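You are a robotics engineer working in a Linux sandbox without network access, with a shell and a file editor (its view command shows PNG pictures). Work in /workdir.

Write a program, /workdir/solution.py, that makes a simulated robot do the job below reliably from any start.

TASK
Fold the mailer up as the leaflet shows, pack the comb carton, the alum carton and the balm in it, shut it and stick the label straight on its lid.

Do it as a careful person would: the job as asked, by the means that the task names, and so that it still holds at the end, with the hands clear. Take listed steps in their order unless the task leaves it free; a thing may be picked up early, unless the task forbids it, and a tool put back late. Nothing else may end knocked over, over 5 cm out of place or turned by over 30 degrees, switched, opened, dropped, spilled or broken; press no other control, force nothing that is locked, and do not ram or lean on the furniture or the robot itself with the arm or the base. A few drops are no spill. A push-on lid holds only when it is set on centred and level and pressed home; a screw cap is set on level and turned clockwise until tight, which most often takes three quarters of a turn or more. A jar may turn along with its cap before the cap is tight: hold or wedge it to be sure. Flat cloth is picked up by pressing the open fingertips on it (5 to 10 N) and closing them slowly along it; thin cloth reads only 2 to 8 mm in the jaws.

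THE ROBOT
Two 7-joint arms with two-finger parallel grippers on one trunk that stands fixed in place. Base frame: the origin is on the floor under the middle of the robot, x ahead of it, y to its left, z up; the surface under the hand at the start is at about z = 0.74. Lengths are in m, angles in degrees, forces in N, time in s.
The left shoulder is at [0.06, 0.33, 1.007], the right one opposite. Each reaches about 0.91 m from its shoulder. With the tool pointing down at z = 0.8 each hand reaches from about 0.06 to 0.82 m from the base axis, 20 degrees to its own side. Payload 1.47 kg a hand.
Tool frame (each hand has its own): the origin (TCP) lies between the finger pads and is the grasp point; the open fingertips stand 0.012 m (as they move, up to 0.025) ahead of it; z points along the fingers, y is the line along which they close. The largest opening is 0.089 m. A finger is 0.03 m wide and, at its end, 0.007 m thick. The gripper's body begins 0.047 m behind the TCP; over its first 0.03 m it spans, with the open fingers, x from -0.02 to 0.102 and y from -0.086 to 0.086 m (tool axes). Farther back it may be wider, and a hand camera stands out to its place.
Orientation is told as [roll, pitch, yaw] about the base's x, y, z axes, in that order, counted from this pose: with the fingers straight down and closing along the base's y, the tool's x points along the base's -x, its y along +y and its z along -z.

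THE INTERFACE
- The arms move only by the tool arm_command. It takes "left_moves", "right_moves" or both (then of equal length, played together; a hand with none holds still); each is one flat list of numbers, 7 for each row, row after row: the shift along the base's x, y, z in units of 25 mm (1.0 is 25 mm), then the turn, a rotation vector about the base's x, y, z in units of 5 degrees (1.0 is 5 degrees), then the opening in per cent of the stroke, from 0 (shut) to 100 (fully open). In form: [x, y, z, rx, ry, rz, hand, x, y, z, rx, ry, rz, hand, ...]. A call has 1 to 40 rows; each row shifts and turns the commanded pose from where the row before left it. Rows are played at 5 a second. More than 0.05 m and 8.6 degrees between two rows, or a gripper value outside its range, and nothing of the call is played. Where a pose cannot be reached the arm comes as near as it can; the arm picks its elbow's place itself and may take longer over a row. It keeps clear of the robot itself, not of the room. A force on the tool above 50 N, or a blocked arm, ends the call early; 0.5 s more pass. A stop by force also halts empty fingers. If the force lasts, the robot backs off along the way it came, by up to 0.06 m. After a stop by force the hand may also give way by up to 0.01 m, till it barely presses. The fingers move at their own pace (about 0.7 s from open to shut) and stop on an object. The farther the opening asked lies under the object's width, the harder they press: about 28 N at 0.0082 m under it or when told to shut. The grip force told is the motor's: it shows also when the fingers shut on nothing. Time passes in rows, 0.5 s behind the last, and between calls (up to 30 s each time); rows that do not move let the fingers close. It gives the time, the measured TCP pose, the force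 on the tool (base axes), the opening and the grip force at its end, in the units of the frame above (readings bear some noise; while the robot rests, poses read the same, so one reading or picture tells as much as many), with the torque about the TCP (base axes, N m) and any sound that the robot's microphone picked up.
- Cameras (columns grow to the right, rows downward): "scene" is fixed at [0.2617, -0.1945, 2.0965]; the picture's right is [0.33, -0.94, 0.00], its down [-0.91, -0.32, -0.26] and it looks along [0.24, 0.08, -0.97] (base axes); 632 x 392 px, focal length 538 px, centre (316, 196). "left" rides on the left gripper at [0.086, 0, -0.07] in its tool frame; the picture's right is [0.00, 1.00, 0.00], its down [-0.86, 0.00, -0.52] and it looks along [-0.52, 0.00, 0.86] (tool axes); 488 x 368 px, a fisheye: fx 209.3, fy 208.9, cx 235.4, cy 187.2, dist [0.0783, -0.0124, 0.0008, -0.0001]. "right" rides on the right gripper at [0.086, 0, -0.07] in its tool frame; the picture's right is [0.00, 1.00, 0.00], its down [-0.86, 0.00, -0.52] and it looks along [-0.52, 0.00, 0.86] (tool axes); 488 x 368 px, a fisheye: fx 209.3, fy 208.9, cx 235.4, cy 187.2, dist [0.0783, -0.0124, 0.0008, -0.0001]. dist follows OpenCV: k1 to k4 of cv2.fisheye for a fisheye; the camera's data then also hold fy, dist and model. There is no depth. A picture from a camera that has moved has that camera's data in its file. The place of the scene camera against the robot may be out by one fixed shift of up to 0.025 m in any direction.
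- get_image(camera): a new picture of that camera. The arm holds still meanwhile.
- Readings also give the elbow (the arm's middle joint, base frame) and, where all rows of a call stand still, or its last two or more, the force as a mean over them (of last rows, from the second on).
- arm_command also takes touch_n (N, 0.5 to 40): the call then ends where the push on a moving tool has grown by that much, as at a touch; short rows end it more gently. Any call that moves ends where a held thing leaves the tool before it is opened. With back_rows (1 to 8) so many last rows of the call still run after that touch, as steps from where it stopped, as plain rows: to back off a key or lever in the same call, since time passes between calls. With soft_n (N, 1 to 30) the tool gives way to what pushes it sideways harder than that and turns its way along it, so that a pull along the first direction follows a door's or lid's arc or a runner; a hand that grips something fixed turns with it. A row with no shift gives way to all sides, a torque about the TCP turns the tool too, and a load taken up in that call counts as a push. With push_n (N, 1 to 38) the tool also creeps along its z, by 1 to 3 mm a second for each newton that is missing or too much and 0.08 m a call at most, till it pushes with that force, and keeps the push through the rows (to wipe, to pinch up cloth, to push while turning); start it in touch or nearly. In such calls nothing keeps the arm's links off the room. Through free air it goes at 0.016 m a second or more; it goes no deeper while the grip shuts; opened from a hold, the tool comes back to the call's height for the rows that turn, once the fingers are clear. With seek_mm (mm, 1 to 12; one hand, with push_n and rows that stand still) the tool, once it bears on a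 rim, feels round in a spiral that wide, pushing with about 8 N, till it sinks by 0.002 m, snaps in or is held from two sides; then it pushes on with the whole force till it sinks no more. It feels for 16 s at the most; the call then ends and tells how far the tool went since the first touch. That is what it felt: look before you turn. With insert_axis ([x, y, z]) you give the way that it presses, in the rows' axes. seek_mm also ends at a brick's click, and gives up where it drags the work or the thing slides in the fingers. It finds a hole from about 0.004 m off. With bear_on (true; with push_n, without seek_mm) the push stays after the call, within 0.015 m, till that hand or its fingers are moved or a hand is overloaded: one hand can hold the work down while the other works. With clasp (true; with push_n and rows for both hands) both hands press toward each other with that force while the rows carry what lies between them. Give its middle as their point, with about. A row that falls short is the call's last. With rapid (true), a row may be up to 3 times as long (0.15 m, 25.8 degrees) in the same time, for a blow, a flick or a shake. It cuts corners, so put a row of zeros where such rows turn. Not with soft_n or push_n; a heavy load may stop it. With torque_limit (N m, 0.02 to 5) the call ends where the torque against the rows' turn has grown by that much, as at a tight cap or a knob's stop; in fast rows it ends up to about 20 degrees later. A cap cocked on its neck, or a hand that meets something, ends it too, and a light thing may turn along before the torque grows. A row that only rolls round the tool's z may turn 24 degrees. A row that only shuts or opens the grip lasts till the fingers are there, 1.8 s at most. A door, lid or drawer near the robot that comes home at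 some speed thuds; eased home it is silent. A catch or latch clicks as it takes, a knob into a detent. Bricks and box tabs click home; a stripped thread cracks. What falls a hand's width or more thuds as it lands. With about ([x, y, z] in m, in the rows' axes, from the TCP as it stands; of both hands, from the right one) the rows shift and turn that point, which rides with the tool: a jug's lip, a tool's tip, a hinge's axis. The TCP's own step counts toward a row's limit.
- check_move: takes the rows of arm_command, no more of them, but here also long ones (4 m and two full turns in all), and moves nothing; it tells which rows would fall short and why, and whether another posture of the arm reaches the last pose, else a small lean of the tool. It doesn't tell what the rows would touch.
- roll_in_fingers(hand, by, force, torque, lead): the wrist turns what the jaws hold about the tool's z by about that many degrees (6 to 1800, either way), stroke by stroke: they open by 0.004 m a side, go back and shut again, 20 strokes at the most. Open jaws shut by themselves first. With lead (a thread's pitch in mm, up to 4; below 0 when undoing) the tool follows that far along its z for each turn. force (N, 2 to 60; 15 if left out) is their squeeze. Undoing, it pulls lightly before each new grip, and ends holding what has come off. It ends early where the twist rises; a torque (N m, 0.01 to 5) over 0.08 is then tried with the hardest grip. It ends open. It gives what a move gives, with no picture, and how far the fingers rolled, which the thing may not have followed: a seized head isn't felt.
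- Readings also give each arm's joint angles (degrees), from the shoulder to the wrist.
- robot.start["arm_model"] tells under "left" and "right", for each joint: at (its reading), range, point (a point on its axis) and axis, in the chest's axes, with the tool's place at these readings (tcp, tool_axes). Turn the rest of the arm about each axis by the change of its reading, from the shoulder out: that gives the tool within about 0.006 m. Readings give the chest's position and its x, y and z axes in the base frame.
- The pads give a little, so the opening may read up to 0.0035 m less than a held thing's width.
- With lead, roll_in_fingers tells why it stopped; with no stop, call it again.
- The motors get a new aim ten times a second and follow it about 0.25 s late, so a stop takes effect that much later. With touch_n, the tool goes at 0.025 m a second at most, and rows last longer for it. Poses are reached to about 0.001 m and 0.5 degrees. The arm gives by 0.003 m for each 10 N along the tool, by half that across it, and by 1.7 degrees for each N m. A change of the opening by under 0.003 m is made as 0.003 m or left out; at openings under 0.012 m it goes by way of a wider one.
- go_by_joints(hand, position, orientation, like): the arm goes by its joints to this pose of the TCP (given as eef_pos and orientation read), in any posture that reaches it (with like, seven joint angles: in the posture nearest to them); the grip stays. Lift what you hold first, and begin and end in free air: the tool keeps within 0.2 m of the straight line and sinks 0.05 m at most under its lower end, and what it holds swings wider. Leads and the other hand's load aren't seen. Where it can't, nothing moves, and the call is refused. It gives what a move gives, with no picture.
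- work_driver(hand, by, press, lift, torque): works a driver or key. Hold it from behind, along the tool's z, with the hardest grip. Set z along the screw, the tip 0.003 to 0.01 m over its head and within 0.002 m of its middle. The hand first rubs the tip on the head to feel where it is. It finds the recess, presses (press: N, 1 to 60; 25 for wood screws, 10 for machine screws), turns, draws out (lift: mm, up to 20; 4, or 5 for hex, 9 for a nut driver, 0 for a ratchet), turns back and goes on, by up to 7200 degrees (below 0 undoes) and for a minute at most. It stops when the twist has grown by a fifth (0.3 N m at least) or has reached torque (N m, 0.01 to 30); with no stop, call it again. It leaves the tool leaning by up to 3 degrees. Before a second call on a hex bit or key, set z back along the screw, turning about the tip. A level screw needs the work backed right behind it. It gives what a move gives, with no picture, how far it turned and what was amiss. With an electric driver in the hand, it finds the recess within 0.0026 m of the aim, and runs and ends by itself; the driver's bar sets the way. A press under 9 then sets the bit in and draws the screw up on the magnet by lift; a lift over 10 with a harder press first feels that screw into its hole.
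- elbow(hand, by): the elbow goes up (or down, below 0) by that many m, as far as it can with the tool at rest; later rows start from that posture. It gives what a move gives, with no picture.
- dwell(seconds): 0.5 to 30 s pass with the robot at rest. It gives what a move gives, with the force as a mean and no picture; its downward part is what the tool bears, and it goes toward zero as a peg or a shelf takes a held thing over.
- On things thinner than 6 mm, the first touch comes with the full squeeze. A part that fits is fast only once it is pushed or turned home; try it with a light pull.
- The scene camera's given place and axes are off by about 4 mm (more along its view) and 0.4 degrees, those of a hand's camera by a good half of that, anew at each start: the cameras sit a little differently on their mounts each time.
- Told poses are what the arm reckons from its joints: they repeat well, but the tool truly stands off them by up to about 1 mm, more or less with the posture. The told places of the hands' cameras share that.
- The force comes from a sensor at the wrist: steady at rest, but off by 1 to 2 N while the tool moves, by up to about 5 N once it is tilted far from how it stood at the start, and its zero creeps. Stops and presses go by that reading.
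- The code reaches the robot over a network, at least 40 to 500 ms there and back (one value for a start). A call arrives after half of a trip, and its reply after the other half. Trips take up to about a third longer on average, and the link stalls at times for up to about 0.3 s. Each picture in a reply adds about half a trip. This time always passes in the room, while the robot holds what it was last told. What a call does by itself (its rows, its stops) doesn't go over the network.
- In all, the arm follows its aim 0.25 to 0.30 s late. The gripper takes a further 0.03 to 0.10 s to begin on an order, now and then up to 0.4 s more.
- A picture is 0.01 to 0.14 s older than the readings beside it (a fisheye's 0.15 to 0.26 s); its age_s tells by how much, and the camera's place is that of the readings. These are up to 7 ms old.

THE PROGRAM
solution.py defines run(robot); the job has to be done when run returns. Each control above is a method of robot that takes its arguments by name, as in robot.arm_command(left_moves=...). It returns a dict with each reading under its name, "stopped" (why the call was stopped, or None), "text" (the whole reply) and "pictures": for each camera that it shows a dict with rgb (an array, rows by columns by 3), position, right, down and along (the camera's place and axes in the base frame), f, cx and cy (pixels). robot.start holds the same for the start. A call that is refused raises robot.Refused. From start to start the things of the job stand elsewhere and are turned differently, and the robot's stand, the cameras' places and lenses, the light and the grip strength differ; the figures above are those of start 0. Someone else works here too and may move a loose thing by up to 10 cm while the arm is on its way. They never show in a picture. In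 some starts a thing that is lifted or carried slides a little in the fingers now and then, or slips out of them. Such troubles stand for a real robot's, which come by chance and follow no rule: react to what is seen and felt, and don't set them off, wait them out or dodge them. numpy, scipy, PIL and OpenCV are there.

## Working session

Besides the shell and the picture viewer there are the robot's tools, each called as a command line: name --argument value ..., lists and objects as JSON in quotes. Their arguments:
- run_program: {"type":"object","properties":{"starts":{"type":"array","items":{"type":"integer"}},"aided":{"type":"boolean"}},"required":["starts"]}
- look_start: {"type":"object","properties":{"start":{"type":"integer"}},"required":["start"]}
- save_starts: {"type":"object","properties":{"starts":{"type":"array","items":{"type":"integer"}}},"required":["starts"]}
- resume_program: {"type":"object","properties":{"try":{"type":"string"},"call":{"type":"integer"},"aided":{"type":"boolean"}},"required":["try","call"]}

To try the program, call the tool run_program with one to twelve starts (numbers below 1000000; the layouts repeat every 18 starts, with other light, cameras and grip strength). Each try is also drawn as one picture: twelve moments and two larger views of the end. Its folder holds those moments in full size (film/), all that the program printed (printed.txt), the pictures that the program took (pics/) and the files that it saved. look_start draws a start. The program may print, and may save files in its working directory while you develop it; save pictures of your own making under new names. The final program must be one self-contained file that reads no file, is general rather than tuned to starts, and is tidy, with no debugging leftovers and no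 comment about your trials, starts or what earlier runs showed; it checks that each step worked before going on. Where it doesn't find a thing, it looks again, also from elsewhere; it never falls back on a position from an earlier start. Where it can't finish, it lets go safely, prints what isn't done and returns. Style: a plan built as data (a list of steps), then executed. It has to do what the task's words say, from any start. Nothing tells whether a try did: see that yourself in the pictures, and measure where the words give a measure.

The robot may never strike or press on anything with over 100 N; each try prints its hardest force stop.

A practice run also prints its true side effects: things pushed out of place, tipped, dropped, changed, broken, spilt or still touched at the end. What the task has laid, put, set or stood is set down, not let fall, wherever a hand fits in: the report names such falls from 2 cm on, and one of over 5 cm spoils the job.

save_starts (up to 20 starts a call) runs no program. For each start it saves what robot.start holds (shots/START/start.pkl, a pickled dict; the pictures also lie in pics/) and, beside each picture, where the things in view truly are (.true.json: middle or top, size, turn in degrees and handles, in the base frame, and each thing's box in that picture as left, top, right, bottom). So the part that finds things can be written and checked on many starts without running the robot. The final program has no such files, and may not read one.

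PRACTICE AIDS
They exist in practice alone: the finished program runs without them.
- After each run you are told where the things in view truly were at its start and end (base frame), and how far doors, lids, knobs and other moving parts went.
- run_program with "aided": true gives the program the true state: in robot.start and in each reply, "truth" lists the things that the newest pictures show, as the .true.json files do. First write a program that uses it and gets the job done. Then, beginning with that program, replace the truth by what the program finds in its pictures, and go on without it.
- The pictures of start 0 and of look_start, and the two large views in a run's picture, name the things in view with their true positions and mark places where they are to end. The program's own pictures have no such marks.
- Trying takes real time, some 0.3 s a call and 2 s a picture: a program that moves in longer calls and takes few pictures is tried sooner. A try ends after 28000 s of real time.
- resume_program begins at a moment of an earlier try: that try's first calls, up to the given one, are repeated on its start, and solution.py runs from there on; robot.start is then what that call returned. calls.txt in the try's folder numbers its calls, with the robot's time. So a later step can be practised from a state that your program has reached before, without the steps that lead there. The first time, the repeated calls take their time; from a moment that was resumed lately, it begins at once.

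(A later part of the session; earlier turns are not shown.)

```bash
cd /workdir/dev; cat src/p6_prepare.py src/p7_fold.py
```

```text
# ---------------------------------------------------------------- getting ready

class Station(NamedTuple):
    """What a stage of the work asks of the mailer's place, in the mailer's frame."""
    best_x: float
    room: list       # the outline that tall things must stay out of
    footing: list    # spots that need the table under them


FLOOR_CORNERS = [(u, v) for u in (-83, 83) for v in (-40, 40)]
FOR_BACK_WALL = Station(440, [(-225, -48), (-120, -112), (120, -112), (225, -48), (225, 48),
                              (135, 110), (190, 170), (190, 285), (-70, 285), (-225, 48)],
                        FLOOR_CORNERS)
FOR_FRONT_WALL = Station(480, [(-225, -48), (-120, -112), (0, -190), (130, -190), (225, -48),
                               (225, 48), (130, 150), (-130, 150), (-225, 48)],
                         FLOOR_CORNERS + [(32, -128)])
FOR_THE_REST = Station(465, [(-225, -48), (-170, -110), (170, -110), (250, -70), (250, 95),
                             (130, 200), (-130, 170), (-225, 48)], FLOOR_CORNERS)
STATIONS = (FOR_BACK_WALL, FOR_FRONT_WALL, FOR_THE_REST)
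STEER_U = 186.0          # where the jaws straddle a flat inner wall to steer the mailer
STEER_OPENING = 79.0     # the jaws just touch that wall, which is not to be squeezed


def at_places(places, spots):
    """Where spots of the mailer's frame lie for each (x, y, yaw) of the mailer."""
    x, y, yaw = np.moveaxis(np.asarray(places, float)[..., None], -2, 0)
    u, v = np.asarray(spots, float).T[:2]
    return np.stack([x + cos(yaw) * u - sin(yaw) * v, y + sin(yaw) * u + cos(yaw) * v], -1)


def drawback(room, station, places, margin):
    """How ill the places suit a station."""
    outline = np.linspace(station.room, np.roll(station.room, 1, 0), 12).reshape(-1, 2)
    cramped = margin - room.grid.at(room.clear, at_places(places, outline)).min(-1)
    overhang = margin - room.grid.at(room.inside, at_places(places, station.footing)).min(-1)
    x, y, yaw = np.transpose(places)
    return (10 * (cramped.clip(0) + overhang.clip(0) + (abs(wrap(yaw - SQUARE)) - 2).clip(0))
            + np.hypot(x - station.best_x, 0.6 * y))


def best_place(room, station):
    places = np.array([(x, y, SQUARE) for x in range(280, 600, 5) for y in range(-60, 220, 5)])
    return places[drawback(room, station, places, 14).argmin()]


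def routes_between(start, goal):
    """Series of places that lead from one to the other by way of various detours."""
    routes, turn = [], wrap(goal[2] - start[2])
    for turn in [turn, turn - 360 * np.sign(turn)][:1 + (abs(turn) > 140)]:
        end = np.array([*goal[:2], start[2] + turn])
        for shift in 20 * (np.indices((11, 11)).reshape(2, -1).T - 5):
            via = (start + end)[:2] / 2 + shift
            for parts in ((0.5, 0.5), (0, 1)):
                stops = [start, *([*via, start[2] + part * turn] for part in parts), end]
                routes.append(np.vstack([np.linspace(*leg, 8) for leg in zip(stops, stops[1:])]))
    return np.array(routes)


def plan_steering(job, goal):
    """The side to steer by, where that hand's camera points (along u), and the route."""
    room, routes, plans = job.room, routes_between(job.place, goal), []
    steps = np.diff(routes, axis=1)
    rightward = steps[..., 0] * cos(routes[:, 1:, 2]) + steps[..., 1] * sin(routes[:, 1:, 2])

    def lack(margin, distances, spots):
        return (margin - room.grid.at(distances, at_places(routes, spots)).min(-1)).clip(0).sum(-1)

    rim = job.box.local(MAILER.points(job.mailer))[::12]
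    common = (np.linalg.norm(steps, axis=2).sum(1)
              + 10 * (lack(18, room.clear, rim) + lack(70, room.inside, [(0, 0)])))
    for s, hand in job.hands.items():
        arms = at_places(routes, [(s * STEER_U, 0)])[:, :, 0] - hand.arm.shoulder[:2]
        stretch = (abs(np.linalg.norm(arms, axis=2) - 470) - 200).clip(0).sum(1)
        for camera in SIDES:
            twist = abs(wrap(routes[..., 2] + 90 * (1 - camera) - bearing(arms.T).T))
            body = [(s * STEER_U + camera * x, y) for x, y in ((0, 86), (0, -86), (-25, 0), (105, 0))]
            cost = (common + 3 * (s * rightward).clip(0).sum(1) + 20 * (camera != s)
                    + 20 * (stretch + (twist - 150).clip(0).sum(1) + lack(15, room.clear, body))
                    + 20 * lack(15, room.inside, [(s * STEER_U, v) for v in (-45, 45)]))
            plans.append((cost.min(), s, camera, routes[cost.argmin()]))
    return min(plans, key=lambda plan: plan[0])[1:]


def survey(job):
    """Find everything, and calibrate the hand cameras on the flat mailer."""
    for s, hand in job.hands.items():
        hand.swing_to(Pose(np.array([460, -290 * s, TABLE + 290]), tool(Z, X), 0))
        hand.grip(0)
    wide = job.photograph()
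    job.mailer = search(MAILER, dict(x=440, y=40, yaw=SQUARE), wide, 280, 180, 14)
    close = []
    for s, hand in job.hands.items():
        middle = np.array([np.clip(job.mailer["x"], 420, 500), job.mailer["y"], TABLE])
        for twist, out in ((85, 20), (0, 60), (-110, 70)):
            toward = heading(s * twist)
            job.fly(s, tips_at(middle + (0, -s * out, 200), leaning(8, toward, toward)))
            close += job.photograph(s)
        job.stand_off(s)
    close += job.photograph()
    job.mailer, _ = fit(MAILER, job.mailer, close, dict(x=20, y=20, yaw=10))
    job.mailer, _ = fit(MAILER, job.mailer, close, dict(x=20, y=20, yaw=10),
                        list(job.cameras.values()), reaches=(6, 4, 3, 2, 2))
    for view in close:
        confirmed, denied = agreement(MAILER, job.mailer, [view])
        need(confirmed > 10 * denied, "the mailer was not seen lying flat and still")
    job.feeder = find_label(wide[1:], 460, -330, 240) or seek_label(job)
    job.room = Room(wide + close, job.mailer, job.feeder)
    for good in GOODS:
        job.goods[good] = find_good(good, wide + close, job.room) or seek(job, good)


def seek_label(job):
    """Look for the label from several places above the table."""
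    for x, y, twist in ((420, -300, -60), (560, -330, 0), (360, -330, 100), (450, -150, 90)):
        job.fly(RIGHT, tips_at((x, y, TABLE + 260), tool(Z, heading(twist))))
        frame = find_label(job.photograph(RIGHT), x, y, 240)
        if frame:
            return frame
    raise Trouble("the label is nowhere to be seen")


def steer(job, s, camera, route):
    """Slide the mailer along the route, the jaws of hand s loosely astride its flat side."""
    hand, start = job.hands[s], job.box

    def astride(z, w):
        return job.box(tips_at((s * STEER_U, 0, z), tool(Z, camera * X), w))

    across = (s * (at_places(route, [(s * STEER_U, 0)])[:, 0, 1] - job.mailer["y"])).max()
    job.stand_off(-s, away=max(190, 270 + across))
    job.fly(s, astride(70, FULL_OPENING))
    job.look()
    need(np.linalg.norm(job.box.origin - start.origin) < 15, "the mailer has been moved")
    hand.go(astride(10, FULL_OPENING), astride(1, FULL_OPENING))
    hand.bear(3)
    sink = fingers_ahead(STEER_OPENING) - fingers_ahead(FULL_OPENING)
    hand.go(*[hand.aim.plus(sink * Z).opened(STEER_OPENING)] * 3)
    hand.bear(4)
    for places in (route, route[-1:], route[-1:]):
        grasp = job.box.relative(hand.aim)
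        hand.go(*(Frame(*place)(grasp) for place in places), step=14, turn=3.5)
        job.mailer.update(x=route[-1][0], y=route[-1][1], yaw=wrap(route[-1][2]))
        job.look()
        tr('steered', _r(job.box.local(hand.tips()), 1))
        miss = job.place - route[-1]
        if np.linalg.norm(miss[:2]) < 5 and abs(wrap(miss[2])) < 1.5:
            break
    hand.grip(FULL_OPENING)
    hand.shift(70 * Z)


def bring_to(job, station):
    """Make sure that the mailer lies where the next stage has room."""
    goal = best_place(job.room, station)
    for tolerance in (12, 20, 30, 40, 50):
        if drawback(job.room, station, job.place, 8) < drawback(job.room, station, goal, 8) + tolerance:
            return
        s, camera, route = plan_steering(job, goal)
        clear_the_way(job, route)
        steer(job, s, camera, route)
        job.look()
    raise Trouble("the mailer does not follow the fingers")


def clear_the_way(job, route):
    """Set aside the goods that lie where the mailer and the fingers will pass."""
    room, grid = job.room, job.room.grid
    areas = [*at_places(route, job.box.local(MAILER.points(job.mailer))[::6]),
             *(at_places(best_place(room, station), station.room) for station in STATIONS)]
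    aside = grid.depth(~np.any([grid.hull(area) for area in areas], 0))
    for good in GOODS:
        frame = job.goods[good]
        ends = frame.point([((good.length - good.width) / 2 * s, 0, 0) for s in SIDES])
        if grid.at(aside, ends).min() > good.width / 2 + 8:
            continue
        margin = np.min([aside - 20, room.clear - 110, room.inside - 25] + [
            np.linalg.norm(grid.xy - job.goods[other].origin[:2], axis=2) - other.length / 2 - 35
            for other in GOODS if other != good], 0) - good.length / 2
        reach = np.linalg.norm(grid.xy - job.hands[LEFT].arm.shoulder[:2], axis=2)
        cost = (np.linalg.norm(grid.xy - frame.origin[:2], axis=2)
                + 20 * ((-margin).clip(0) + (abs(reach - 440) - 130).clip(0)))
        shift = np.array([*(grid.xy.reshape(-1, 2)[cost.argmin()] - frame.origin[:2]), 0])
        set_aside(job, good, frame.origin + shift)


# ---------------------------------------------------------------- folding the tray
#
# Card springs back by almost half of its fold, so each panel is bent well past upright.

def trace(job, hand, pose_at, angles, **options):
    """Take a hand through the poses, given in the mailer's frame, for these fold angles."""
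    box = job.box
    hand.go(*(box(pose_at(angle)) for angle in angles), **options)


def start_back_wall(job):
    """Bend the lid up a little by the friction of a pad against the cut edge of its wing."""
    hand, crease = job.hands[RIGHT], Crease((0, FLOOR_V, CARD / 2), Y)
    spot, out = np.array([90, 180.6, 0]), heading(70.3)
    R = leaning(3, out, np.cross(out, Z))
    pad = (0, 25 * np.sign(R[:, 1] @ out), 0)
    beside = tips_at(spot + 8 * out + 2 * Z, R, 50, pad)
    if job.mailer.get("back", 0) > 9:
        return
    job.press_down(LEFT, -25, -2, 0, 25)
    job.fly(RIGHT, job.box(beside.plus(45 * Z)))
    job.look()
    box, angles = job.box, (0, 10, 25, 42, 60)
    hand.go(box(beside))
    hand.push(6, -Z)
    for _ in range(4):
        hand.push(10, box.R @ -out)
        if hand.force @ box.R @ out > 7.5 and (box.local(hand.tips(pad)) - spot) @ out < 2:
            break
    for a, b in zip(angles, angles[1:]):
        rise = box.R @ (crease.swing(b, spot) - crease.swing(a, spot))
        hand.push(8, box.R @ rot(crease.axis, (a + b) / 2) @ -out, hand.aim.plus(rise), step=4)
    hand.ease_off(box.R @ (35 * out - 5 * Z))
    hand.shift(30 * Z)
    job.look("back")
    need(job.mailer["back"] > 9, "the back wall stayed flat")


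def fold_back_wall(job):
    hand, crease = job.hands[RIGHT], Crease((50, FLOOR_V, CARD / 2), Y)

    def behind_lid(angle):
        spot = crease.at(angle, ramp(angle, (90, 168), (125, 110)),
                         ramp(angle, (0, 30), (40, 26), (88, 1.5)))
        return tips_at(spot, leaning(38, X, Y), 0, (-15, ramp(angle, (90, -7), (105, 7)), 0))

    first = np.clip(job.mailer["back"] - 6, 14, 30)
    job.fly(RIGHT, job.box(behind_lid(first).plus(55 * X)))
    if job.mailer["back"] < 34:
        if job.hands[LEFT].holds is None:
            job.press_down(LEFT, -25, -2, 0, 25)
        trace(job, hand, behind_lid, [*span(first, 76), 76, *span(76, 30, 10)])
        job.expect({"back": 37})
    job.press_down(LEFT, -190, 0, 52, 25)
    job.look()
    trace(job, hand, behind_lid, [*span(30, 143), 143, *span(143, 55, 10)])
    hand.shift(job.box.R @ (65, 0, 20))
    job.expect({"back": 66})
    job.stand_off(RIGHT)
    job.look("back")
    need(job.mailer["back"] > 57, "the back wall sprang back")


def start_front_wall(job):
    """Tip the mailer back by its lid, get a finger under the front wall and scoop that up."""
    hand, holder = job.hands[RIGHT], job.hands[LEFT]
    front, back = Crease((32, -FLOOR_V, CARD / 2), -Y), Crease((-30, FLOOR_V, CARD / 2), Y)

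    def scooping(spot, w=26):
        return tips_at(spot, leaning(ramp(spot[2], (30, 45), (55, 32)), -Y, X), w, (0, w / 2, 0))

    def on_lid(angle):
        R = leaning(12, -X, -X)
        return tips_at(back.at(angle, 185, -CARD / 2), R, 0, leading_corner(R, 0, -back.inward(angle)))

    if job.mailer.get("front", 0) > 30:
        return
    job.stand_off(*SIDES)
    job.look("back", "front")
    upright = job.mailer["back"]
    job.fly(RIGHT, job.box(scooping((32, -124, 7), 50)))
    job.fly(LEFT, job.box(on_lid(upright + 8)))
    trace(job, holder, on_lid, span(upright + 8, upright - 12, 2))
    pk('tipped')
    hand.go(job.box(scooping((32, -88, 7), 50)), step=8)
    trace(job, holder, on_lid, span(upright - 12, upright + 8, 2))
    job.press_down(LEFT, -35, 8, 0, 25, look=False)
    job.expect({"front": 15})
    job.look("front")
    need(job.mailer["front"] > 8, "the finger did not get under the front wall")
    trace(job, hand, lambda angle: scooping(front.at(angle, ramp(angle, (20, 47), (60, 57)))),
          [*span(15, 105, 10), 105, *span(105, 60, 15)])
    hand.shift(job.box.R @ (0, -65, 0))
    job.expect({"front": 55})
    job.stand_off(RIGHT)
    job.look("front")
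    need(job.mailer["front"] > 30, "the front wall stayed flat")


def fold_front_wall(job):
    hand, crease = job.hands[RIGHT], Crease((32, -FLOOR_V, CARD / 2), -Y)

    def shoving(angle):
        lean = ramp(angle, (30, 52), (45, 50), (90, 22), (140, 8))
        R = tool((0.2, -sin(lean), cos(lean)), X)
        return tips_at(crease.at(angle, 57.5), R, 0, leading_corner(R, 0, crease.inward(angle)))

    job.press_down(LEFT, -160, 0, 64, 25)
    first = job.mailer["front"] - 12
    job.fly(RIGHT, job.box(shoving(first).plus((0, -30, 10))))
    job.look()
    trace(job, hand, shoving, [*span(first, 155), 155, *span(155, 70, 10)])
    hand.shift(job.box.R @ (0, -15, 70))
    job.expect({"front": 76})
    job.stand_off(RIGHT)
    job.look("front")
    need(job.mailer["front"] > 66, "the front wall sprang back")


def sweep_ear(job, s, ear, behind_ear, away, last):
    """Turn an ear in with the flat of the shut fingers, coming from its outer face."""
    hand = job.hands[s]
    job.fly(s, job.box(behind_ear(-25).plus((s * 54, away, 50))))
    job.look()
    hand.go(job.box(behind_ear(-25).plus((s * 4, away, 0))))
    trace(job, hand, behind_ear, [*span(-25, last, 10), last, *span(last, last / 2, 15)])
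    hand.shift(job.box.R @ (s * 40, 0, 60))
    job.expect({ear: 82})
    job.look(ear)
    need(job.mailer[ear] > 58, "the ear sprang back")


def fold_back_ear(job, s):
    wall = Crease((s * 80, FLOOR_V, CARD / 2), Y)

    def behind_ear(angle):
        lean = ramp(angle, (0, job.mailer["back"] - 2), (30, 63))
        height = ramp(angle, (-20, 34), (30, 26), (90, 17), (140, 16), (170, 17))
        crease = Crease(wall.at(lean, height, 0), s * X, wall.inward(lean))
        return blade(slanted(s, 38, ramp(angle, (40, 0), (90, 12)), -s * X),
                     crease.at(angle, ramp(angle, (90, 29), (150, 25))), crease.inward(angle))

    job.stand_off(s)
    job.press_down(-s, -s * 35, 6, 36, 20)    # the spread knuckles keep both walls from following
    job.look("back", "front")
    sweep_ear(job, s, ("back ear", s), behind_ear, 10, 160)


def fold_front_ear(job, s):
    crease = Crease((s * 80, -FLOOR_V, 27), s * X, Y)

    def behind_ear(angle):
        return blade(slanted(s, 35, 0, -s * X), crease.at(angle, 29), crease.inward(angle))

    job.grip_front_wall(-s, 52)
    sweep_ear(job, s, ("front ear", s), behind_ear, -10, 172)


def rolling(s, angle):
    """The hand's pose while the inner wall points at this angle: 0 flat, 90 up, 270 home."""
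    lean = ramp(angle, (120, 40), (180, 20), (215, 10), (240, 0))
    R = rot(Y, s * lean) @ tool((0, -ramp(angle, (60, 0), (140, 0.2)), 1), Y)
    outer = np.sign(R[0, 1]) * s
    if angle <= 90:
        slack = max(0, 35 * np.tan(np.radians(40 - angle)))
        spot = Crease((s * 83.2, -15, CARD / 2), s * X).at(angle, 100, CARD / 2 + slack)
        return tips_at(spot, R, 0, (0, -7 * outer, 0))
    spot = Crease((s * 79.7, -15, 67), s * X).at(angle, ramp(angle, (90, 34.5), (150, 47)), 5)
    w = ramp(angle, (90, 0), (140, 48))
    if angle >= 180:
        w = (ramp(angle, (225, 84.7), (245, 88)) - s * spot[0]) / cos(lean)
    spot += Z * ramp(angle, (245, 0), (262, 5))
    spot -= R[:, 2] * ramp(angle, (60, 0), (140, 3))
    return tips_at(spot, R, w, (0, -outer * (w / 2 + ramp(angle, (150, 7), (170, 0))), 0))


def raise_side(job, s):
    """Get a finger under a flat side, while the other hand tilts the mailer, and raise it."""
    hand, holder = job.hands[s], job.hands[-s]
    pivot, tilt, first = (85, 22, 52) if job.mailer.get(("outer", -s), 0) > 45 else (218, 11, 35)
    edge, R, level = Crease((-s * pivot, 0, 0), s * X), rolling(s, 0).R, holder.aim
    end = edge.swing(tilt, np.array([s * 219, -15, 0]))

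    def under(out, up):
        return job.box(tips_at(end + (s * out, 0, up), R, 0, (0, -7 * s * np.sign(R[0, 1]), 0)))

    job.fly(s, under(40, 10))
    trace(job, holder, lambda angle: edge.carry(angle, job.box.relative(level)), span(0, tilt))
    hand.go(under(20, -40), under(-12, -42))
    job.rig.move({hand: [job.box(rolling(s, first))], holder: [level]}, step=8)
    job.expect({("outer", s): 50})
    for a, b in ((first, 140), (140, 185)):
        trace(job, hand, lambda angle: rolling(s, angle), [*span(a, b, 8), b])


def catch_side(job, s):
    """Take a side that has sprung back half way between the fingers, and raise it."""
    hand, crease = job.hands[s], Crease((s * 83.2, 0, CARD / 2), s * X)
    first = job.mailer["outer", s] - 96
    pose = job.box(crease.carry(first, rolling(s, 175)))
    job.fly(s, pose.plus(-50 * pose.R[:, 2]))
    trace(job, hand, lambda angle: crease.carry(angle, rolling(s, 175)), span(first, 0))


def roll_side(job, s):
    """Raise a side wall over the ears, roll its inner half down and lock its tab."""
    hand, outer = job.hands[s], job.mailer.get(("outer", s), 0)
    locked = {("outer", s): 89.5, ("top", s): 86, ("inner", s): 94, ("front ear", s): 89,
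              ("back ear", s): 89, "front": 90}
    if outer > 70:
        return job.expect(locked)
    job.stand_off(s)
    job.grip_front_wall(-s, 38 if job.mailer.get(("outer", -s), 0) > 45 else 52)
    (catch_side if outer > 28 else raise_side)(job, s)
    job.expect({("top", s): 55, ("inner", s): 50})
    for a, b, step in ((185, 245, 8), (245, 268, 3)):
        trace(job, hand, lambda angle: rolling(s, angle), [*span(a, b, step), b])
    for _ in range(3):    # the tab drags on the floor; rising fingers help it along
        hand.grip(0)
        hand.shift(4 * Z, step=1)
        pinched = hand.pose.w
        tr('pinched', pinched)
        hand.grip(pinched + 4)
        hand.shift(-9 * Z, step=3)
        if pinched < 12:
            break
    hand.go(*[hand.aim.opened(30)] * 2, hand.aim.opened(30).plus(60 * Z))
    need(pinched < 16, "the inner wall stuck on the floor")
    hand.go(*(job.box(tips_at((s * 80, -10, z), tool((0, -0.1, 1), Y))) for z in (85, 85, 70)))
    hand.bear(10)
    hand.shift(40 * Z)
    job.expect(locked)
    job.stand_off(s)
    job.look(("outer", s))
    need(job.mailer["outer", s] > 70, "the side wall did not lock")
    job.expect(locked)


def stand_back_wall(job):
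    hand, crease = job.hands[RIGHT], Crease((50, FLOOR_V, CARD / 2), Y)

    def behind_lid(angle):
        spot = crease.at(angle, 170, CARD / 2 + 25 * cos(angle))
        return tips_at(spot, slanted(RIGHT, 38, 0, Y), 0, (-15, 0, 0))

    job.stand_off(RIGHT)
    job.grip_front_wall(LEFT, 38)
    first = job.mailer["back"] - 6
    job.fly(RIGHT, job.box(behind_lid(first).plus(70 * X)))
    trace(job, hand, behind_lid, [*span(first, 96), 96, *span(96, 70)])
    hand.shift(job.box.R @ (90, 0, 0))
    job.expect({"back": 90})
    job.stand_off(*SIDES)
    job.look("back")
    need(job.mailer["back"] > 85, "the back wall sprang back")
```

```bash
cd /workdir/dev; cat src/p8_pack.py src/p9_close.py src/pz_plan.py; cat wrap.py; cat mk; cat mock.py
```

```text
# ---------------------------------------------------------------- packing

CARRY_HEIGHT = 42.0    # of the fingertips, for a good on its way over the table


def pick_up(job, good, lean):
    """Take a good by its long sides with the left hand, which leans toward its camera."""
    hand = job.hands[LEFT]

    def grasp(frame, z, w):
        def strain(toward):
            arm = frame.origin + WRIST * sin(lean) * toward - hand.arm.shoulder
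            twist = abs(wrap(bearing(toward) - bearing(arm)))
            return abs(np.linalg.norm(arm[:2]) - 430) + 0.3 * twist + 5 * max(0, twist - 140)

        turns = range(0, 360, 30 if good.length == good.width else 180)
        toward = min((heading(frame.yaw + turn) for turn in turns), key=strain)
        return tips_at(frame.origin + z * Z, leaning(lean, toward, toward), w)

    for _ in range(4):
        expected = job.goods[good]
        job.fly(LEFT, grasp(expected, 70, good.width + 22))
        seen = job.goods[good] = find_good(good, job.photograph(LEFT), job.room) or seek(job, good)
        if np.linalg.norm(seen.origin - expected.origin) < 20:
            break
    else:
        raise Trouble(f"the {good.name} does not lie still")
    hand.go(*hand.crossing(grasp(seen, 40, good.width + 22)))
    hand.go(grasp(seen, GOOD_HEIGHT / 2, good.width + 22))
    hand.go(grasp(seen, GOOD_HEIGHT / 2, good.width + 2))
    hand.grip(good.width - 9)
    need(abs(hand.pose.w - good.width + 1.5) < 4, f"the fingers missed the {good.name}")
    hand.carries = good
    hand.shift((CARRY_HEIGHT - GOOD_HEIGHT / 2) * Z)


def seek(job, good):
    """Look for a good from several places above the table."""
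    for x, y, twist in ((460, 330, 0), (430, 300, -110), (560, 150, 60), (400, 430, 90)):
        job.fly(LEFT, tips_at((x, y, TABLE + 250), tool(Z, heading(twist))))
        frame = find_good(good, job.photograph(), job.room)
        if frame:
            return frame
    raise Trouble(f"the {good.name} is nowhere to be seen")


def set_aside(job, good, spot):
    hand = job.hands[LEFT]
    pick_up(job, good, 12)
    start = job.goods[good]
    hand.shift(spot - start.origin, step=25)
    hand.shift((GOOD_HEIGHT / 2 - CARRY_HEIGHT + 0.5) * Z, step=12)
    hand.carries = None
    hand.grip(good.width + 22)
    hand.shift(70 * Z)
    job.goods[good] = find_good(good, job.photograph(LEFT), job.room) or seek(job, good)


def pack(job, good):
    """Set a good down in the box: the comb on its floor, the others on the comb."""
    hand, lengthwise = job.hands[LEFT], good == COMB
    if good in job.packed:
        return
    if lengthwise:
        job.press_wall(RIGHT, "side")    # the hand's knuckles will lean on the lid
    else:
        job.stand_off(RIGHT)
    pick_up(job, good, 0 if lengthwise else 15)
    R, (u, v, z) = tool(Z, -X) if lengthwise else leaning(15, -Y, -Y), good.place

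    def at(*point):
        return job.box(tips_at(point, R, good.width)).opened(hand.aim.w)

    beside = job.box.local(hand.aim.p)
    hand.shift(job.box.R @ (min(0, -260 - beside[0]), 0, 0))
    hand.go(*hand.crossing(at(-260, -40, CARRY_HEIGHT)), at(-260, -40, 60), at(-170, -40, 90))
    job.look()
    way_in = [(u, -35 if lengthwise else -15, 90), (u, v, 84), (u, v + 3 * lengthwise, 60),
              (u, v + 3 * lengthwise, z)]
    hand.go(*(at(*point) for point in way_in), step=18)
    hand.carries = None
    hand.grip(good.width + 5)
    hand.go(*(at(*point) for point in way_in[::-1]), step=20)
    job.packed.append(good)
    job.photograph(LEFT)


# ---------------------------------------------------------------- shutting and labelling

def crease_flap(job):
    """Grip the flap from the left and roll the wrist about its crease."""
    hand, crease = job.hands[LEFT], Crease((-54, FLOOR_V, 150.1), Z, -Y)

    def on_flap(angle, w=0.0, out=0.0):
        return tips_at(crease.at(angle, 40, 0) - out * X, tool(-X, -crease.along(angle)), w)

    job.stand_off(LEFT)
    job.press_wall(RIGHT, "side")
    aside = job.box(tips_at((-200, 0, 230), leaning(30, -X, -X), 40))
    job.fly(LEFT, aside)
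    hand.go(job.box(on_flap(0, 40, 96)), job.box(on_flap(0, 40)))
    hand.grip(0)
    need(1 < hand.pose.w < 5, "the fingers missed the flap")
    trace(job, hand, on_flap, [*span(0, 128, 8), 128, *span(128, 70, 8)])
    hand.grip(40)
    hand.go(job.box(on_flap(70, 40, 96)), aside.opened(0))
    job.expect({"flap": 66})
    job.look("flap")
    need(job.mailer["flap"] > 50, "the flap sprang back")


def crease_wing(job, s):
    """Sweep a wing forward, then pinch it flat against the lid."""
    hand, R = job.hands[s], slanted(s, 38, 0, -s * X)
    crease = Crease((s * 72.2, FLOOR_V, 106), s * X, -Y)

    def behind_wing(angle):
        if angle <= 60:
            return blade(R, crease.at(angle, ramp(angle, (0, 48), (60, 41))) - 2 * Z, crease.inward(angle))
        spot = crease.at(angle, ramp(angle, (60, 40), (110, 36), (150, 30)))
        finger = ramp(angle, (60, 7), (100, 0))
        w = max(0, ramp(angle, (150, 48), (180, 45)) - spot[1] - finger)
        return tips_at(spot, R, w, (15, -np.sign(R[1, 1]) * (w / 2 + finger), 0))

    job.stand_off(s)
    job.press_wall(-s, "front")
    job.fly(s, job.box(behind_wing(-20).plus((s * 70, 8, 30))))
    job.look()
    hand.go(job.box(behind_wing(-20).plus(8 * Y)))
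    trace(job, hand, behind_wing, [*span(-20, 60, 10), 60, 61, 61, *span(61, 175, 8), 175])
    hand.grip(0)
    pinched = hand.pose.w
    tr('wing', pinched)
    trace(job, hand, behind_wing, span(170, 66, 12))
    hand.shift(job.box.R @ (s * 70, 0, 30))
    need(5 < pinched < 13, "the wing did not come to lie on the lid")
    job.expect({("wing", s): 102})


def shut_lid(job):
    """Bring the lid down between the open fingers, the front one keeping the flap bent in."""
    hand, lid = job.hands[RIGHT], Crease((10, 42, 65.5), Z, -Y)

    def astride(angle, bend=124):
        flap = Crease(lid.at(angle, 83.5, 0), lid.along(angle), lid.inward(angle))
        lean, normal = ramp(angle, (0, -18), (58, 18)), lid.inward(angle)
        across, w = np.array([0, cos(lean), sin(lean)]), 36 + ramp(bend, (90, 12), (122, 0))
        reach = 38 if bend <= 110 else min(
            40, (lid.at(angle, 0) - flap.at(bend, 0) - 36 * across) @ normal / (flap.along(bend) @ normal))
        return tips_at(flap.at(bend, reach) + across * w / 2, leaning(lean, -Y, X), w)

    def on_lid(angle):
        lean = ramp(angle, (60, 18), (80, 0))
        return tips_at(lid.at(angle, 42) - 33 * np.array([0, cos(lean), sin(lean)]),
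                       leaning(lean, -Y, X), 66)

    job.stand_off(RIGHT)
    job.press_wall(LEFT, "side")
    job.fly(RIGHT, job.box(astride(0, 60).plus(25 * Z)))
    job.look()
    trace(job, hand, lambda bend: astride(0, bend), [*span(60, 124), 124])
    trace(job, hand, astride, [*span(0, 59, 3), 59])
    trace(job, hand, on_lid, [60, 61, 61, *span(61, 90, 3), 90])
    hand.shift(25 * Z, step=5)
    hand.go(job.box(tips_at((0, -25, 90), tool(Z, X))))
    dab(job, hand, (0, -25), tool(Z, X), 10)
    job.expect({"lid": 91, "flap": 88})
    job.stand_off(*SIDES)
    job.look("lid")
    need(job.mailer["lid"] > 86, "the lid sprang open")


def dab(job, hand, spot, R, force):
    """Press once on the lid with the shut fingers."""
    hand.go(*(job.box(tips_at((*spot, LID_TOP + z), R)) for z in (16, 0)), step=12)
    hand.bear(force)
    hand.shift(20 * Z)


def pinching(tilt, swing=0.0):
    """Tool axes for holding the label by its right end, one finger above and one below."""
    return rot(Z, -swing) @ leaning(90 - tilt, X, -Y)


def take_label(job):
    """Pinch the label's overhang and draw it off the feeder; tell the swing of that grasp."""
    hand = job.hands[RIGHT]

    def at(back, z, tilt, swing, w=22):
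        spot = np.array([25, -18, z]) + back * heading(-swing)
        return job.feeder(tips_at(spot, pinching(tilt, swing), w))

    def strain(grasp):
        return max(3, *(hand.arm.posture(at(back, 78, *grasp))[0] for back in (0, 35)))

    tilt, swing = min(((20, 0), (8, 0), (20, 15), (20, 30), (20, 45)), key=strain)
    job.fly(RIGHT, at(85, 140, 60, swing))
    seen = find_label(job.photograph(RIGHT), *job.feeder.origin[:2], 110)
    need(seen, "the label is not in sight")
    job.feeder = seen
    hand.go(at(35, 83, tilt, swing), at(23, 78, tilt, swing))
    hand.go(at(0, 76.5, tilt, swing), step=10)
    hand.grip(0)
    hand.shift(job.feeder.R @ (0, -15, 5), step=3)
    hand.shift(job.feeder.R @ (0, -25, 10), step=5)
    hand.shift(50 * Z)
    job.photograph(RIGHT)
    return swing


def stick_label(job):
    """Lay the label's far end on the lid, press it there, let go and press the rest."""
    hand, presser, R = job.hands[RIGHT], job.hands[LEFT], leaning(11, -X, -Y)
    swing = take_label(job)

    def at(ahead, z):
        return job.box(tips_at(np.array([44, -18, LID_TOP + z]) - ahead * heading(-swing),
                               pinching(25, swing)))

    job.fly(RIGHT, at(0, 60))
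    job.fly(LEFT, job.box(tips_at((-30, -20, 190), leaning(30, -X, -Y))))
    job.look()
    hand.go(at(8, 38), at(8, 38), step=10)
    hand.go(at(8, 32), at(3.5, 22), at(0.5, 11.5), step=3)
    presser.go(job.box(tips_at((-2, 0, 90), R)))
    presser.go(job.box(tips_at((-2, 0, LID_TOP + 3), R)), step=6)
    presser.bear(6)
    hand.go(*[hand.aim.plus(2 * Z).opened(6)] * 3)
    hand.shift(job.box.R @ (30 * heading(-swing) + 2 * Z), step=3)
    hand.shift(job.box.R @ (60, 0, 50))
    presser.shift(20 * Z)
    job.stand_off(RIGHT)
    for spot in ((20, 0), (36, 0), (50, 8), (50, -8), (-12, 0)):
        dab(job, presser, spot, tool(Z, -Y), 6)
    job.stand_off(LEFT)
    job.look()


# ---------------------------------------------------------------- the plan

class Step(NamedTuple):
    aim: str
    action: Callable
    arguments: tuple = ()
    panels: tuple = ()    # those whose fold has to be looked at anew if the step fails


PLAN = [
    Step("find the mailer, the goods and the label", survey),
    Step("lay the mailer square to the robot", bring_to, (FOR_BACK_WALL,)),
    Step("start the back wall's crease", start_back_wall),
    Step("fold the back wall up", fold_back_wall),
    Step("make room for the front wall", bring_to, (FOR_FRONT_WALL,)),
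    Step("start the front wall's crease", start_front_wall),
    Step("fold the front wall up", fold_front_wall),
    Step("make room for the sides", bring_to, (FOR_THE_REST,)),
    Step("turn the right back ear in", fold_back_ear, (RIGHT,)),
    Step("turn the right front ear in", fold_front_ear, (RIGHT,)),
    Step("turn the left back ear in", fold_back_ear, (LEFT,)),
    Step("turn the left front ear in", fold_front_ear, (LEFT,)),
    Step("roll and lock the left side", roll_side, (LEFT,), (("outer", LEFT),)),
    Step("roll and lock the right side", roll_side, (RIGHT,), (("outer", RIGHT),)),
    Step("stand the back wall upright", stand_back_wall),
    Step("pack the comb carton", pack, (COMB,)),
    Step("pack the alum carton", pack, (ALUM,)),
    Step("pack the balm", pack, (BALM,)),
    Step("crease the tuck flap", crease_flap),
    Step("turn the left wing in", crease_wing, (LEFT,)),
    Step("turn the right wing in", crease_wing, (RIGHT,)),
    Step("shut the lid", shut_lid),
    Step("stick the label on the lid", stick_label),
]
ATTEMPTS = 4


def get_clear(job, panels):
    """Let go of everything, lift both hands and look, as far as all that can be done."""
    for hand in job.hands.values():
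        with suppress(Trouble):
            if not hand.holds:
                hand.withdraw(60)
    for side in SIDES:
        with suppress(Trouble):
            job.stand_off(side)
    with suppress(Trouble):
        job.look(*panels)


def carry_out(job, step):
    for _ in range(ATTEMPTS):
        try:
            step.action(job, *step.arguments)
            return True
        except Trouble as trouble:
            print(f"Trying to {step.aim}: {trouble}.")
            get_clear(job, step.panels)
    return False


def run(robot):
    job = Job(robot)
    for index, step in enumerate(PLAN):
        if not carry_out(job, step):
            print("Not done: " + "; ".join(left.aim for left in PLAN[index:]) + ".")
            return
    print("The mailer is folded, packed, shut and labelled.")


# ======== dev wrapper
import pickle as _pk, base64 as _b64, traceback as _tb, time as _time, sys as _sys
_LOG=open('log.txt','w')
def log(*a): _LOG.write(' '.join(map(str,a))+'\n'); _LOG.flush()
print=lambda *a:log('PRINT',*a)
def _r(v,n=0): return str(np.round(np.asarray(v,float),n).tolist() if n else np.round(np.asarray(v,float)).astype(int).tolist()).replace(' ','')
_N={'front':('fw','mailer front wall'),'back':('bw','mailer back wall'),'lid':('l','mailer lid'),'flap':('tf','mailer tuck flap')}
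for _s,_w in ((-1,'left'),(1,'right')):
    for _k,_a,_n in (('front ear','fe','front ear'),('back ear','be','back ear'),('wing','lw','lid wing'),('outer','ow','outer wall'),('top','wt','wall top'),('inner','iw','inner wall')): _N[_k,_s]=(_w[0]+_a,f'mailer {_w} {_n}')
class _Spy:
    def __init__(s,r,n): s._r=r; s.n=n; s.T={}; s.at={}; s.Refused=r.Refused; s.start=r.start; s.take(r.start); s.last=r.start
    def take(s,r):
        for t in r.get('truth',[]): s.T[t['name']]=t; s.at[t['name']]=s.n
    def __getattr__(s,k):
        f=getattr(s._r,k)
        def g(**kw):
            s.n+=1; r=f(**kw); s.take(r); s.last={**s.last,**r}
            if r.get('heard'): log('   heard',r['heard'],'at',s.n)
            if r.get('stopped'): log('   stop',s.n,r['stopped'][:90])
            return r
        return g
def _say(job):
    r=SPY.last
    for h in job.hands.values(): log('    ',h.name[0],_r(h.pose.p),_r(r[h.name+'_orientation']),'F',_r(h.force),'w',round(h.pose.w,1),'q',_r(r[h.name+'_joint angles']))
    log('    ',[l[:230] for l in r['text'].split('\n') if l.strip() and not l.startswith(('left_','right_','time','chest','left j','right j','stopped'))])
def _cmp(job,tag='',full=False,est=None):
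    m=SPY.T.get('mailer'); e=est or job.mailer
    if not m: return log(' ',SPY.n,tag,_r([e['x'],e['y'],e['yaw']]))
    d=np.array([e['x']-m['centre'][0]*1000,e['y']-m['centre'][1]*1000,wrap(e['yaw']-m['yaw'])]); o=[]
    for k,(a,n) in _N.items():
        if n in SPY.T and SPY.at[n]>=SPY.n-2:
            t=SPY.T[n]['now']
            if abs(t-e.get(k,0))>(4 if k in('front','back','lid') else 10) or abs(t-_SH.get(k,0))>(6 if not full else 2): o.append(f"{a}={t:.0f}/{e.get(k,0):.0f}"); _SH[k]=t
    if o or full or np.abs(d[:2]).max()>1.6 or abs(d[2])>1.1 or m['tilt']>1: log(' ',SPY.n,tag,_r([e['x'],e['y'],e['yaw']]),'err',_r(d,1),*o,*([f"tilt{m['tilt']}"] if m['tilt']>1 else []))
    _ERR.append(np.abs(d))
_SH={}; _ERR=[]
def _dump(job):
    d={k:v for k,v in job.__dict__.items() if k in('mailer','folds','cameras','room','feeder')}; d['packed']=[g.name for g in job.packed]
    d=dict(d,cameras={k:c.__dict__ for k,c in job.cameras.items()},room=job.room and {k:(v.clip(0,255).astype(np.uint8)) for k,v in job.room.__dict__.items() if k!='grid'},feeder=job.feeder and job.feeder.__dict__,
           goods={g.name:f and f.__dict__ for g,f in job.goods.items()},hands={s:dict(holds=h.holds,carries=None,zero=h.zero,aim=tuple(h.aim)) for s,h in job.hands.items()})
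    return _pk.loads(_pk.dumps(d))
def _new(c,d): o=c.__new__(c); o.__dict__.update(d); return o
def _load(job,d):
    d=dict(d); H=d.pop('hands'); G=d.pop('goods'); job.__dict__.update(d)
    job.cameras={k:_new(Camera,v) for k,v in d['cameras'].items()}; job.room=_new(Room,{**{k:v.astype(float) for k,v in d['room'].items()},'grid':Grid(550,0,450,750,4)}); job.feeder=d['feeder'] and _new(Frame,d['feeder'])
    job.goods={g:G[g.name] and _new(Frame,G[g.name]) for g in GOODS if g.name in G}
    job.packed=[g for g in GOODS if g.name in d['packed']]
    for s,h in job.hands.items(): h.__dict__.update(H[s]); h.aim=Pose(*h.aim)
_look=Job.look
def _look2(job,*a,**k):
    before=dict(mailer=dict(job.mailer),folds=dict(job.folds),args=a,cameras={k:c.__dict__ for k,c in job.cameras.items()})
    try: return _look(job,*a,**k)
    finally:
        _LOOKS.append(dict(before,n=SPY.n,after=dict(job.mailer),T={k:v for k,v in SPY.T.items() if SPY.at[k]>=SPY.n-1},eyes=[v.told_eye for v in job.views]))
        c,d=agreement(MAILER,job.mailer,job.views); _cmp(job,f'look {c}/{d}',c<60 or d>c/8)
Job.look=_look2; _LOOKS=[]
_need=need
def need(c,m):
    if not c: log('  NEED',SPY.n,m,'<',*[f'{f.name}:{(f.line or "")[:0]}{f.lineno}' for f in _tb.extract_stack()[-5:-1]]); _say(JOB)
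    _need(c,m)
def _trace(name,after):
    f=globals()[name]
    def g(*a,**k): r=f(*a,**k); after(r,*a); return r
    globals()[name]=g
def _ferr(f,n,k):
    t=SPY.T.get(n)
    return None if f is None else _r([*(f.origin[:2]-np.array(t['centre'][:2])*1000),(f.yaw-t['yaw']+k/2)%k-k/2]) if t else _r([*f.origin[:2],f.yaw])
_trace('find_good',lambda r,g,*a:log('  found',g.name[:4],_ferr(r,g.name,180 if g!=BALM else 1)) if VERB or r is None else 0)
_trace('find_label',lambda r,*a:log('  found label',_ferr(r,'label',360)))
_trace('set_aside',lambda r,job,g,spot:log('  aside',g.name,_r(spot[:2])))
_trace('steer',lambda r,job,s,c,route:log('  steer',s,c,'to',_r(route[-1]),'via',_r(route[len(route)//3]),'got',_r([job.mailer[k] for k in('x','y','yaw')])))
def tr(tag,*extra): _cmp(JOB,tag+' '+' '.join(map(str,extra))+' '+' '.join(h.name[0].upper()+_r(JOB.box.R.T@h.force) for h in JOB.hands.values() if np.linalg.norm(h.force)>2.5),True)
def pk(tag,*extra): SPY.get_image(camera='scene'); m=SPY.T['mailer']; tr(tag,*extra,'T',_r([m['centre'][0]*1000,m['centre'][1]*1000,m['yaw']],1))
def run(robot):
    global SPY,JOB
    SPY=_Spy(robot,OFFSET); states={}
    if STATE:
        import zlib
        job=JOB=Job.__new__(Job); job.rig=Rig(SPY); job.hands={s:Hand(job.rig,s) for s in SIDES}; job.views=[]; _load(job,_pk.loads(zlib.decompress(_b64.b64decode(STATE))))
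    else: job=JOB=Job(SPY)
    try:
        for i,step in list(enumerate(PLAN))[FIRST:LAST]:
            states[i]=(SPY.n,_dump(job)); n0=SPY.n
            if VERB: log('==',i,step.aim,'@',SPY.n)
            ok=carry_out(job,step); _cmp(job,f'<{i} {step.action.__name__} @{n0}',True)
            if i==0: log('  mounts',*[_r(c.mount,2) for c in job.cameras.values()],'stations',*[_r(best_place(job.room,s)[:2]) for s in STATIONS])
            if not ok: log('FAILED',i,step.aim); break
        else: states[i+1]=(SPY.n,_dump(job)); log('END',SPY.n,'t',round(SPY.last['time']),'max err',_r(np.max(_ERR,0),1) if _ERR else '')
    except Exception: log(_tb.format_exc()[-900:])
    _pk.dump(dict(states=states,looks=_LOOKS),open('dev.pkl','wb'))
#!/usr/bin/env python
"""mk final | mk [run=NNN first=i] [last=j] [tries=n] [verb=1]"""
import sys,glob,pickle,zlib,base64,py_compile
src=''.join(open(f).read() for f in sorted(glob.glob('/workdir/dev/src/p*.py')))
if sys.argv[1:]!=['final']:
    o=dict(a.split('=') for a in sys.argv[1:]); first=int(o.get('first',0)); n=0; st=None
    if 'run' in o:
        d=glob.glob(f'/workdir/runs/{o["run"]}*')[0]; n,S=pickle.load(open(glob.glob(d+'/**/dev.pkl',recursive=True)[0],'rb'))['states'][first]; st=base64.b64encode(zlib.compress(pickle.dumps(S))).decode()
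        print('resume',d.split('/')[-1],n)
    src+=f'\nOFFSET={n}; FIRST={first}; LAST={o.get("last")}; VERB={o.get("verb",0)}; STATE={st!r}\n'+(f'ATTEMPTS={o["tries"]}\n' if 'tries' in o else '')+open('/workdir/dev/wrap.py').read()
    if 'exp' in o: src+='\n'+open('/workdir/dev/'+o['exp']).read()
open('/workdir/solution.py','w').write(src); py_compile.compile('/workdir/solution.py',doraise=True)
"""kinematic dry run of solution.py: mock.py starts.. ; reports reach, joint limits and nearness to feeder/leaflet/other arm"""
import sys,os,pickle,json,numpy as np,runpy,traceback,collections
sys.path.insert(0,'/workdir/dev'); import geo
from scipy.spatial.transform import Rotation as Rot
import warnings,tempfile; warnings.simplefilter('ignore'); os.chdir(tempfile.mkdtemp()); G={}; exec(compile(open('/workdir/solution.py').read(),'solution.py','exec'),G)
D=np.diag([-1.,1,-1]); ARM={h:geo.Arm(h) for h in('left','right')}
class Mock:
    class Refused(Exception): pass
    def __init__(s,n):
        s.start=pickle.load(open(f'/workdir/shots/{n}/start.pkl','rb')); s.T={}; s.W=collections.OrderedDict(); s.calls=0; s.t=0; s.pics=0
        for c in ('scene','left','right'):
            for t in json.load(open(f'/workdir/shots/{n}/pics/000_{c}.true.json'))['things']: s.T[t['name']]=t
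        s.p={h:np.array(s.start[h+'_eef_pos']) for h in ARM}; s.R={h:Rot.from_euler('xyz',s.start[h+'_orientation'],degrees=True).as_matrix()@D for h in ARM}
        s.q={h:np.array(s.start[h+'_joint angles']) for h in ARM}; s.w={h:88.8 for h in ARM}; s.F={h:np.zeros(3) for h in ARM}
    def warn(s,k,v):
        f=[x.name for x in traceback.extract_stack() if x.filename=='solution.py' and x.name not in('g','go','move','call','run','carry_out','shift','<lambda>','_look2')]; k='/'.join(f[-3:])+' '+k; s.W[k]=max(s.W.get(k,-1e9),round(v))
    def caps(s,h):
        p,R,P,Ax=ARM[h].fk(s.q[h]); top=p-R[:,2]*0.247; k=P[4]+Ax[4]*np.dot(P[3]-P[4],Ax[4])*0.55
        return np.vstack([np.c_[np.linspace(a,b,6),[r]*6] for a,b,r in [(P[1],P[3],.065),(P[3],k,.06),(k,P[4],.05),(P[4],top,.058),(top,p-R[:,2]*0.15,.045)]])
    def check(s,h):
        q,e=ARM[h].ik(s.p[h],s.R[h],s.q[h],20); s.q[h]=q
        if e>1.5e-3: q,e=ARM[h].ik(s.p[h],s.R[h],q,60); s.q[h]=q
        if e>2e-3: s.warn(h[0]+' IK j'+str(np.minimum(q-ARM[h].lim[:,0],ARM[h].lim[:,1]-q).argmin()+1),e*1000)
        C=geo.cloud(s.w[h])[0][::5]@s.R[h].T+s.p[h]*1000
        t=s.T['label']; L=G['Frame'](t['centre'][0]*1000,t['centre'][1]*1000,t['yaw']).local(C); d=np.max([abs(L[:,0])-60,abs(L[:,1]-61)-59,L[:,2]-75],0).min()
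        if d<5: s.warn(h[0]+' feeder',5-d)
        job=G.get('JOB')
        if job and job.room is not None:
            for z0 in (0,50,100,150):
                k=(C[:,2]-740>=z0)&(C[:,2]-740<z0+50)&(C[:,0]>600)&(C[:,1]>-200)
                if k.any() and job.room.grid.at(job.room.clear,C[k]-np.outer(C[k,2]-740,[.55,0,0])).min()<5: s.warn(h[0]+' leaflet',z0)
        if C[:,2].min()<737: s.warn(h[0]+' table',740-C[:,2].min())
        a,c=s.caps('left'),s.caps('right'); d=1000*(np.linalg.norm(a[:,None,:3]-c[None,:,:3],axis=2)-a[:,None,3]-c[None,:,3]).min()
        if d<5: s.warn('arms',5-d)
        if job and job.mailer.get('back',0)>20 and any(f.name in('fly',) for f in traceback.extract_stack()):
            M=G['MAILER']; C=geo.cloud(s.w[h])[0][::3]@s.R[h].T+s.p[h]*1000
            for (n,R,t,f) in zip(M.panels,*M.placed(job.mailer),M.faces):
                d=(((C-t)@R)@f[:,:3].T-f[:,3]).max(1).min()
                if d<3: s.warn(f'{h[0]} hits {n}',3-d)
    def reply(s,**k):
        s.calls+=1; r=dict(stopped=None,text='',time=s.t,**k); job=G.get('JOB')
        for h in ARM:
            w=s.w[h]; fr=[f for f in traceback.extract_stack()]; names=[f.name for f in fr]
            if 'pick_up' in names and h=='left': w=max(w,[f for f,_ in traceback.walk_stack(sys._getframe()) if f.f_code.co_name=='pick_up'][0].f_locals['good'].width-1)
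            elif job and h=='left' and getattr(job.hands[-1].carries,'width',0): w=job.hands[-1].carries.width-1
            elif w==0 and ('grip_front_wall' in names or 'crease_flap' in names): w=2.5
            elif w==0 and 'roll_side' in names: w=11
            r.update({h+'_eef_pos':s.p[h].tolist(),h+'_orientation':Rot.from_matrix(s.R[h]@D).as_euler('xyz',degrees=True).tolist(),h+'_opening':w/1000,h+'_contact_force':s.F[h].tolist(),h+'_joint angles':s.q[h].tolist(),h+'_elbow':ARM[h].fk(s.q[h])[2][3].tolist(),h+'_gripper_force':0})
        return r
    def arm_command(s,left_moves=None,right_moves=None,push_n=None,insert_axis=None,**k):
        rows={h:np.reshape(m,(-1,7)) for h,m in(('left',left_moves),('right',right_moves)) if m}
        for i in range(len(next(iter(rows.values())))):
            s.t+=.2
            for h,m in rows.items():
                r=m[i]; assert np.linalg.norm(r[:3])<=2.001 and np.linalg.norm(r[3:6])<=1.72 and 0<=r[6]<=100,r
                s.p[h]=s.p[h]+r[:3]*.025; s.R[h]=Rot.from_rotvec(r[3:6]*5,degrees=True).as_matrix()@s.R[h]; s.w[h]=r[6]*.888; s.F[h]=-np.array(insert_axis)*push_n if push_n else np.zeros(3)
                if np.abs(r[:6]).max()>1e-6: s.check(h)
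        return s.reply()
    def go_by_joints(s,hand,position,orientation,like):
        s.p[hand]=np.array(position); s.R[hand]=Rot.from_euler('xyz',orientation,degrees=True).as_matrix()@D; s.q[hand]=ARM[hand].ik(s.p[hand],s.R[hand],like)[0]; return s.reply()
    def elbow(s,hand,by):
        d=s.p[hand]-s.R[hand][:,2]*.247-[.06,.33 if hand=='left' else -.33,0]; q=s.q[hand].copy(); q[6]+=0; q[0]=np.degrees(np.arctan2(d[1],d[0])); q[2]=0
        q,e=ARM[hand].ik(s.p[hand],s.R[hand],q)
        if e<1e-3: s.q[hand]=q
        return s.reply()
    def dwell(s,**k): return s.reply()
    def get_image(s,camera): s.pics+=1; return s.reply(pictures=s.start['pictures'])
F=lambda t:G['Frame'](t['centre'][0]*1000,t['centre'][1]*1000,t['yaw'])
def look(job,*unsure,**k):
    for n in unsure: job.folds.setdefault(n,{'back':24,'front':17}.get(n,0))
    R.pics+=2; job.mailer.update(job.folds); job.views=job.views or []
G['Job'].look=look
def find_good(g,*a,**k):
    st=[f for f,_ in traceback.walk_stack(sys._getframe()) if f.f_code.co_name=='set_aside']
    if st and 'start' in st[0].f_locals: R.T[g.name]['centre']=st[0].f_locals['spot']/1000
    return F(R.T[g.name])
G['find_good']=find_good; G['find_label']=lambda *a:F(R.T['label']); G['agreement']=lambda *a:(300,0)
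def search(shape,state,*a,**k):
    m=R.T['mailer']; return dict(x=m['centre'][0]*1000,y=m['centre'][1]*1000,yaw=m['yaw']) if shape is G['MAILER'] else state
G['search']=search; G['fit']=lambda shape,state,views,slack,*a,**k:(dict(state),{n:.1 for n in slack}); G['_cmp']=lambda *a,**k:0
if os.path.exists('/workdir/dev/mock_extra.py'): exec(open('/workdir/dev/mock_extra.py').read())
for n in map(int,sys.argv[1:]):
    R=Mock(n); G['_LOG'].seek(0); G['_LOG'].truncate(); G['run'](R)
    L=[l.strip() for l in open('log.txt') if not l.startswith(('==','     '))and not l.strip().startswith(('found','drag'))]
    print(f'#{n} calls {R.calls} pics {R.pics} rows {R.t*5:.0f}',' ; '.join(L).replace('mounts [0.0,0.0,0.0,0.0,0.0,0.0] [0.0,0.0,0.0,0.0,0.0,0.0] ','')[-700:]); 
    if R.W: print('     ',', '.join(f'{k}={v}' for k,v in R.W.items()))
```

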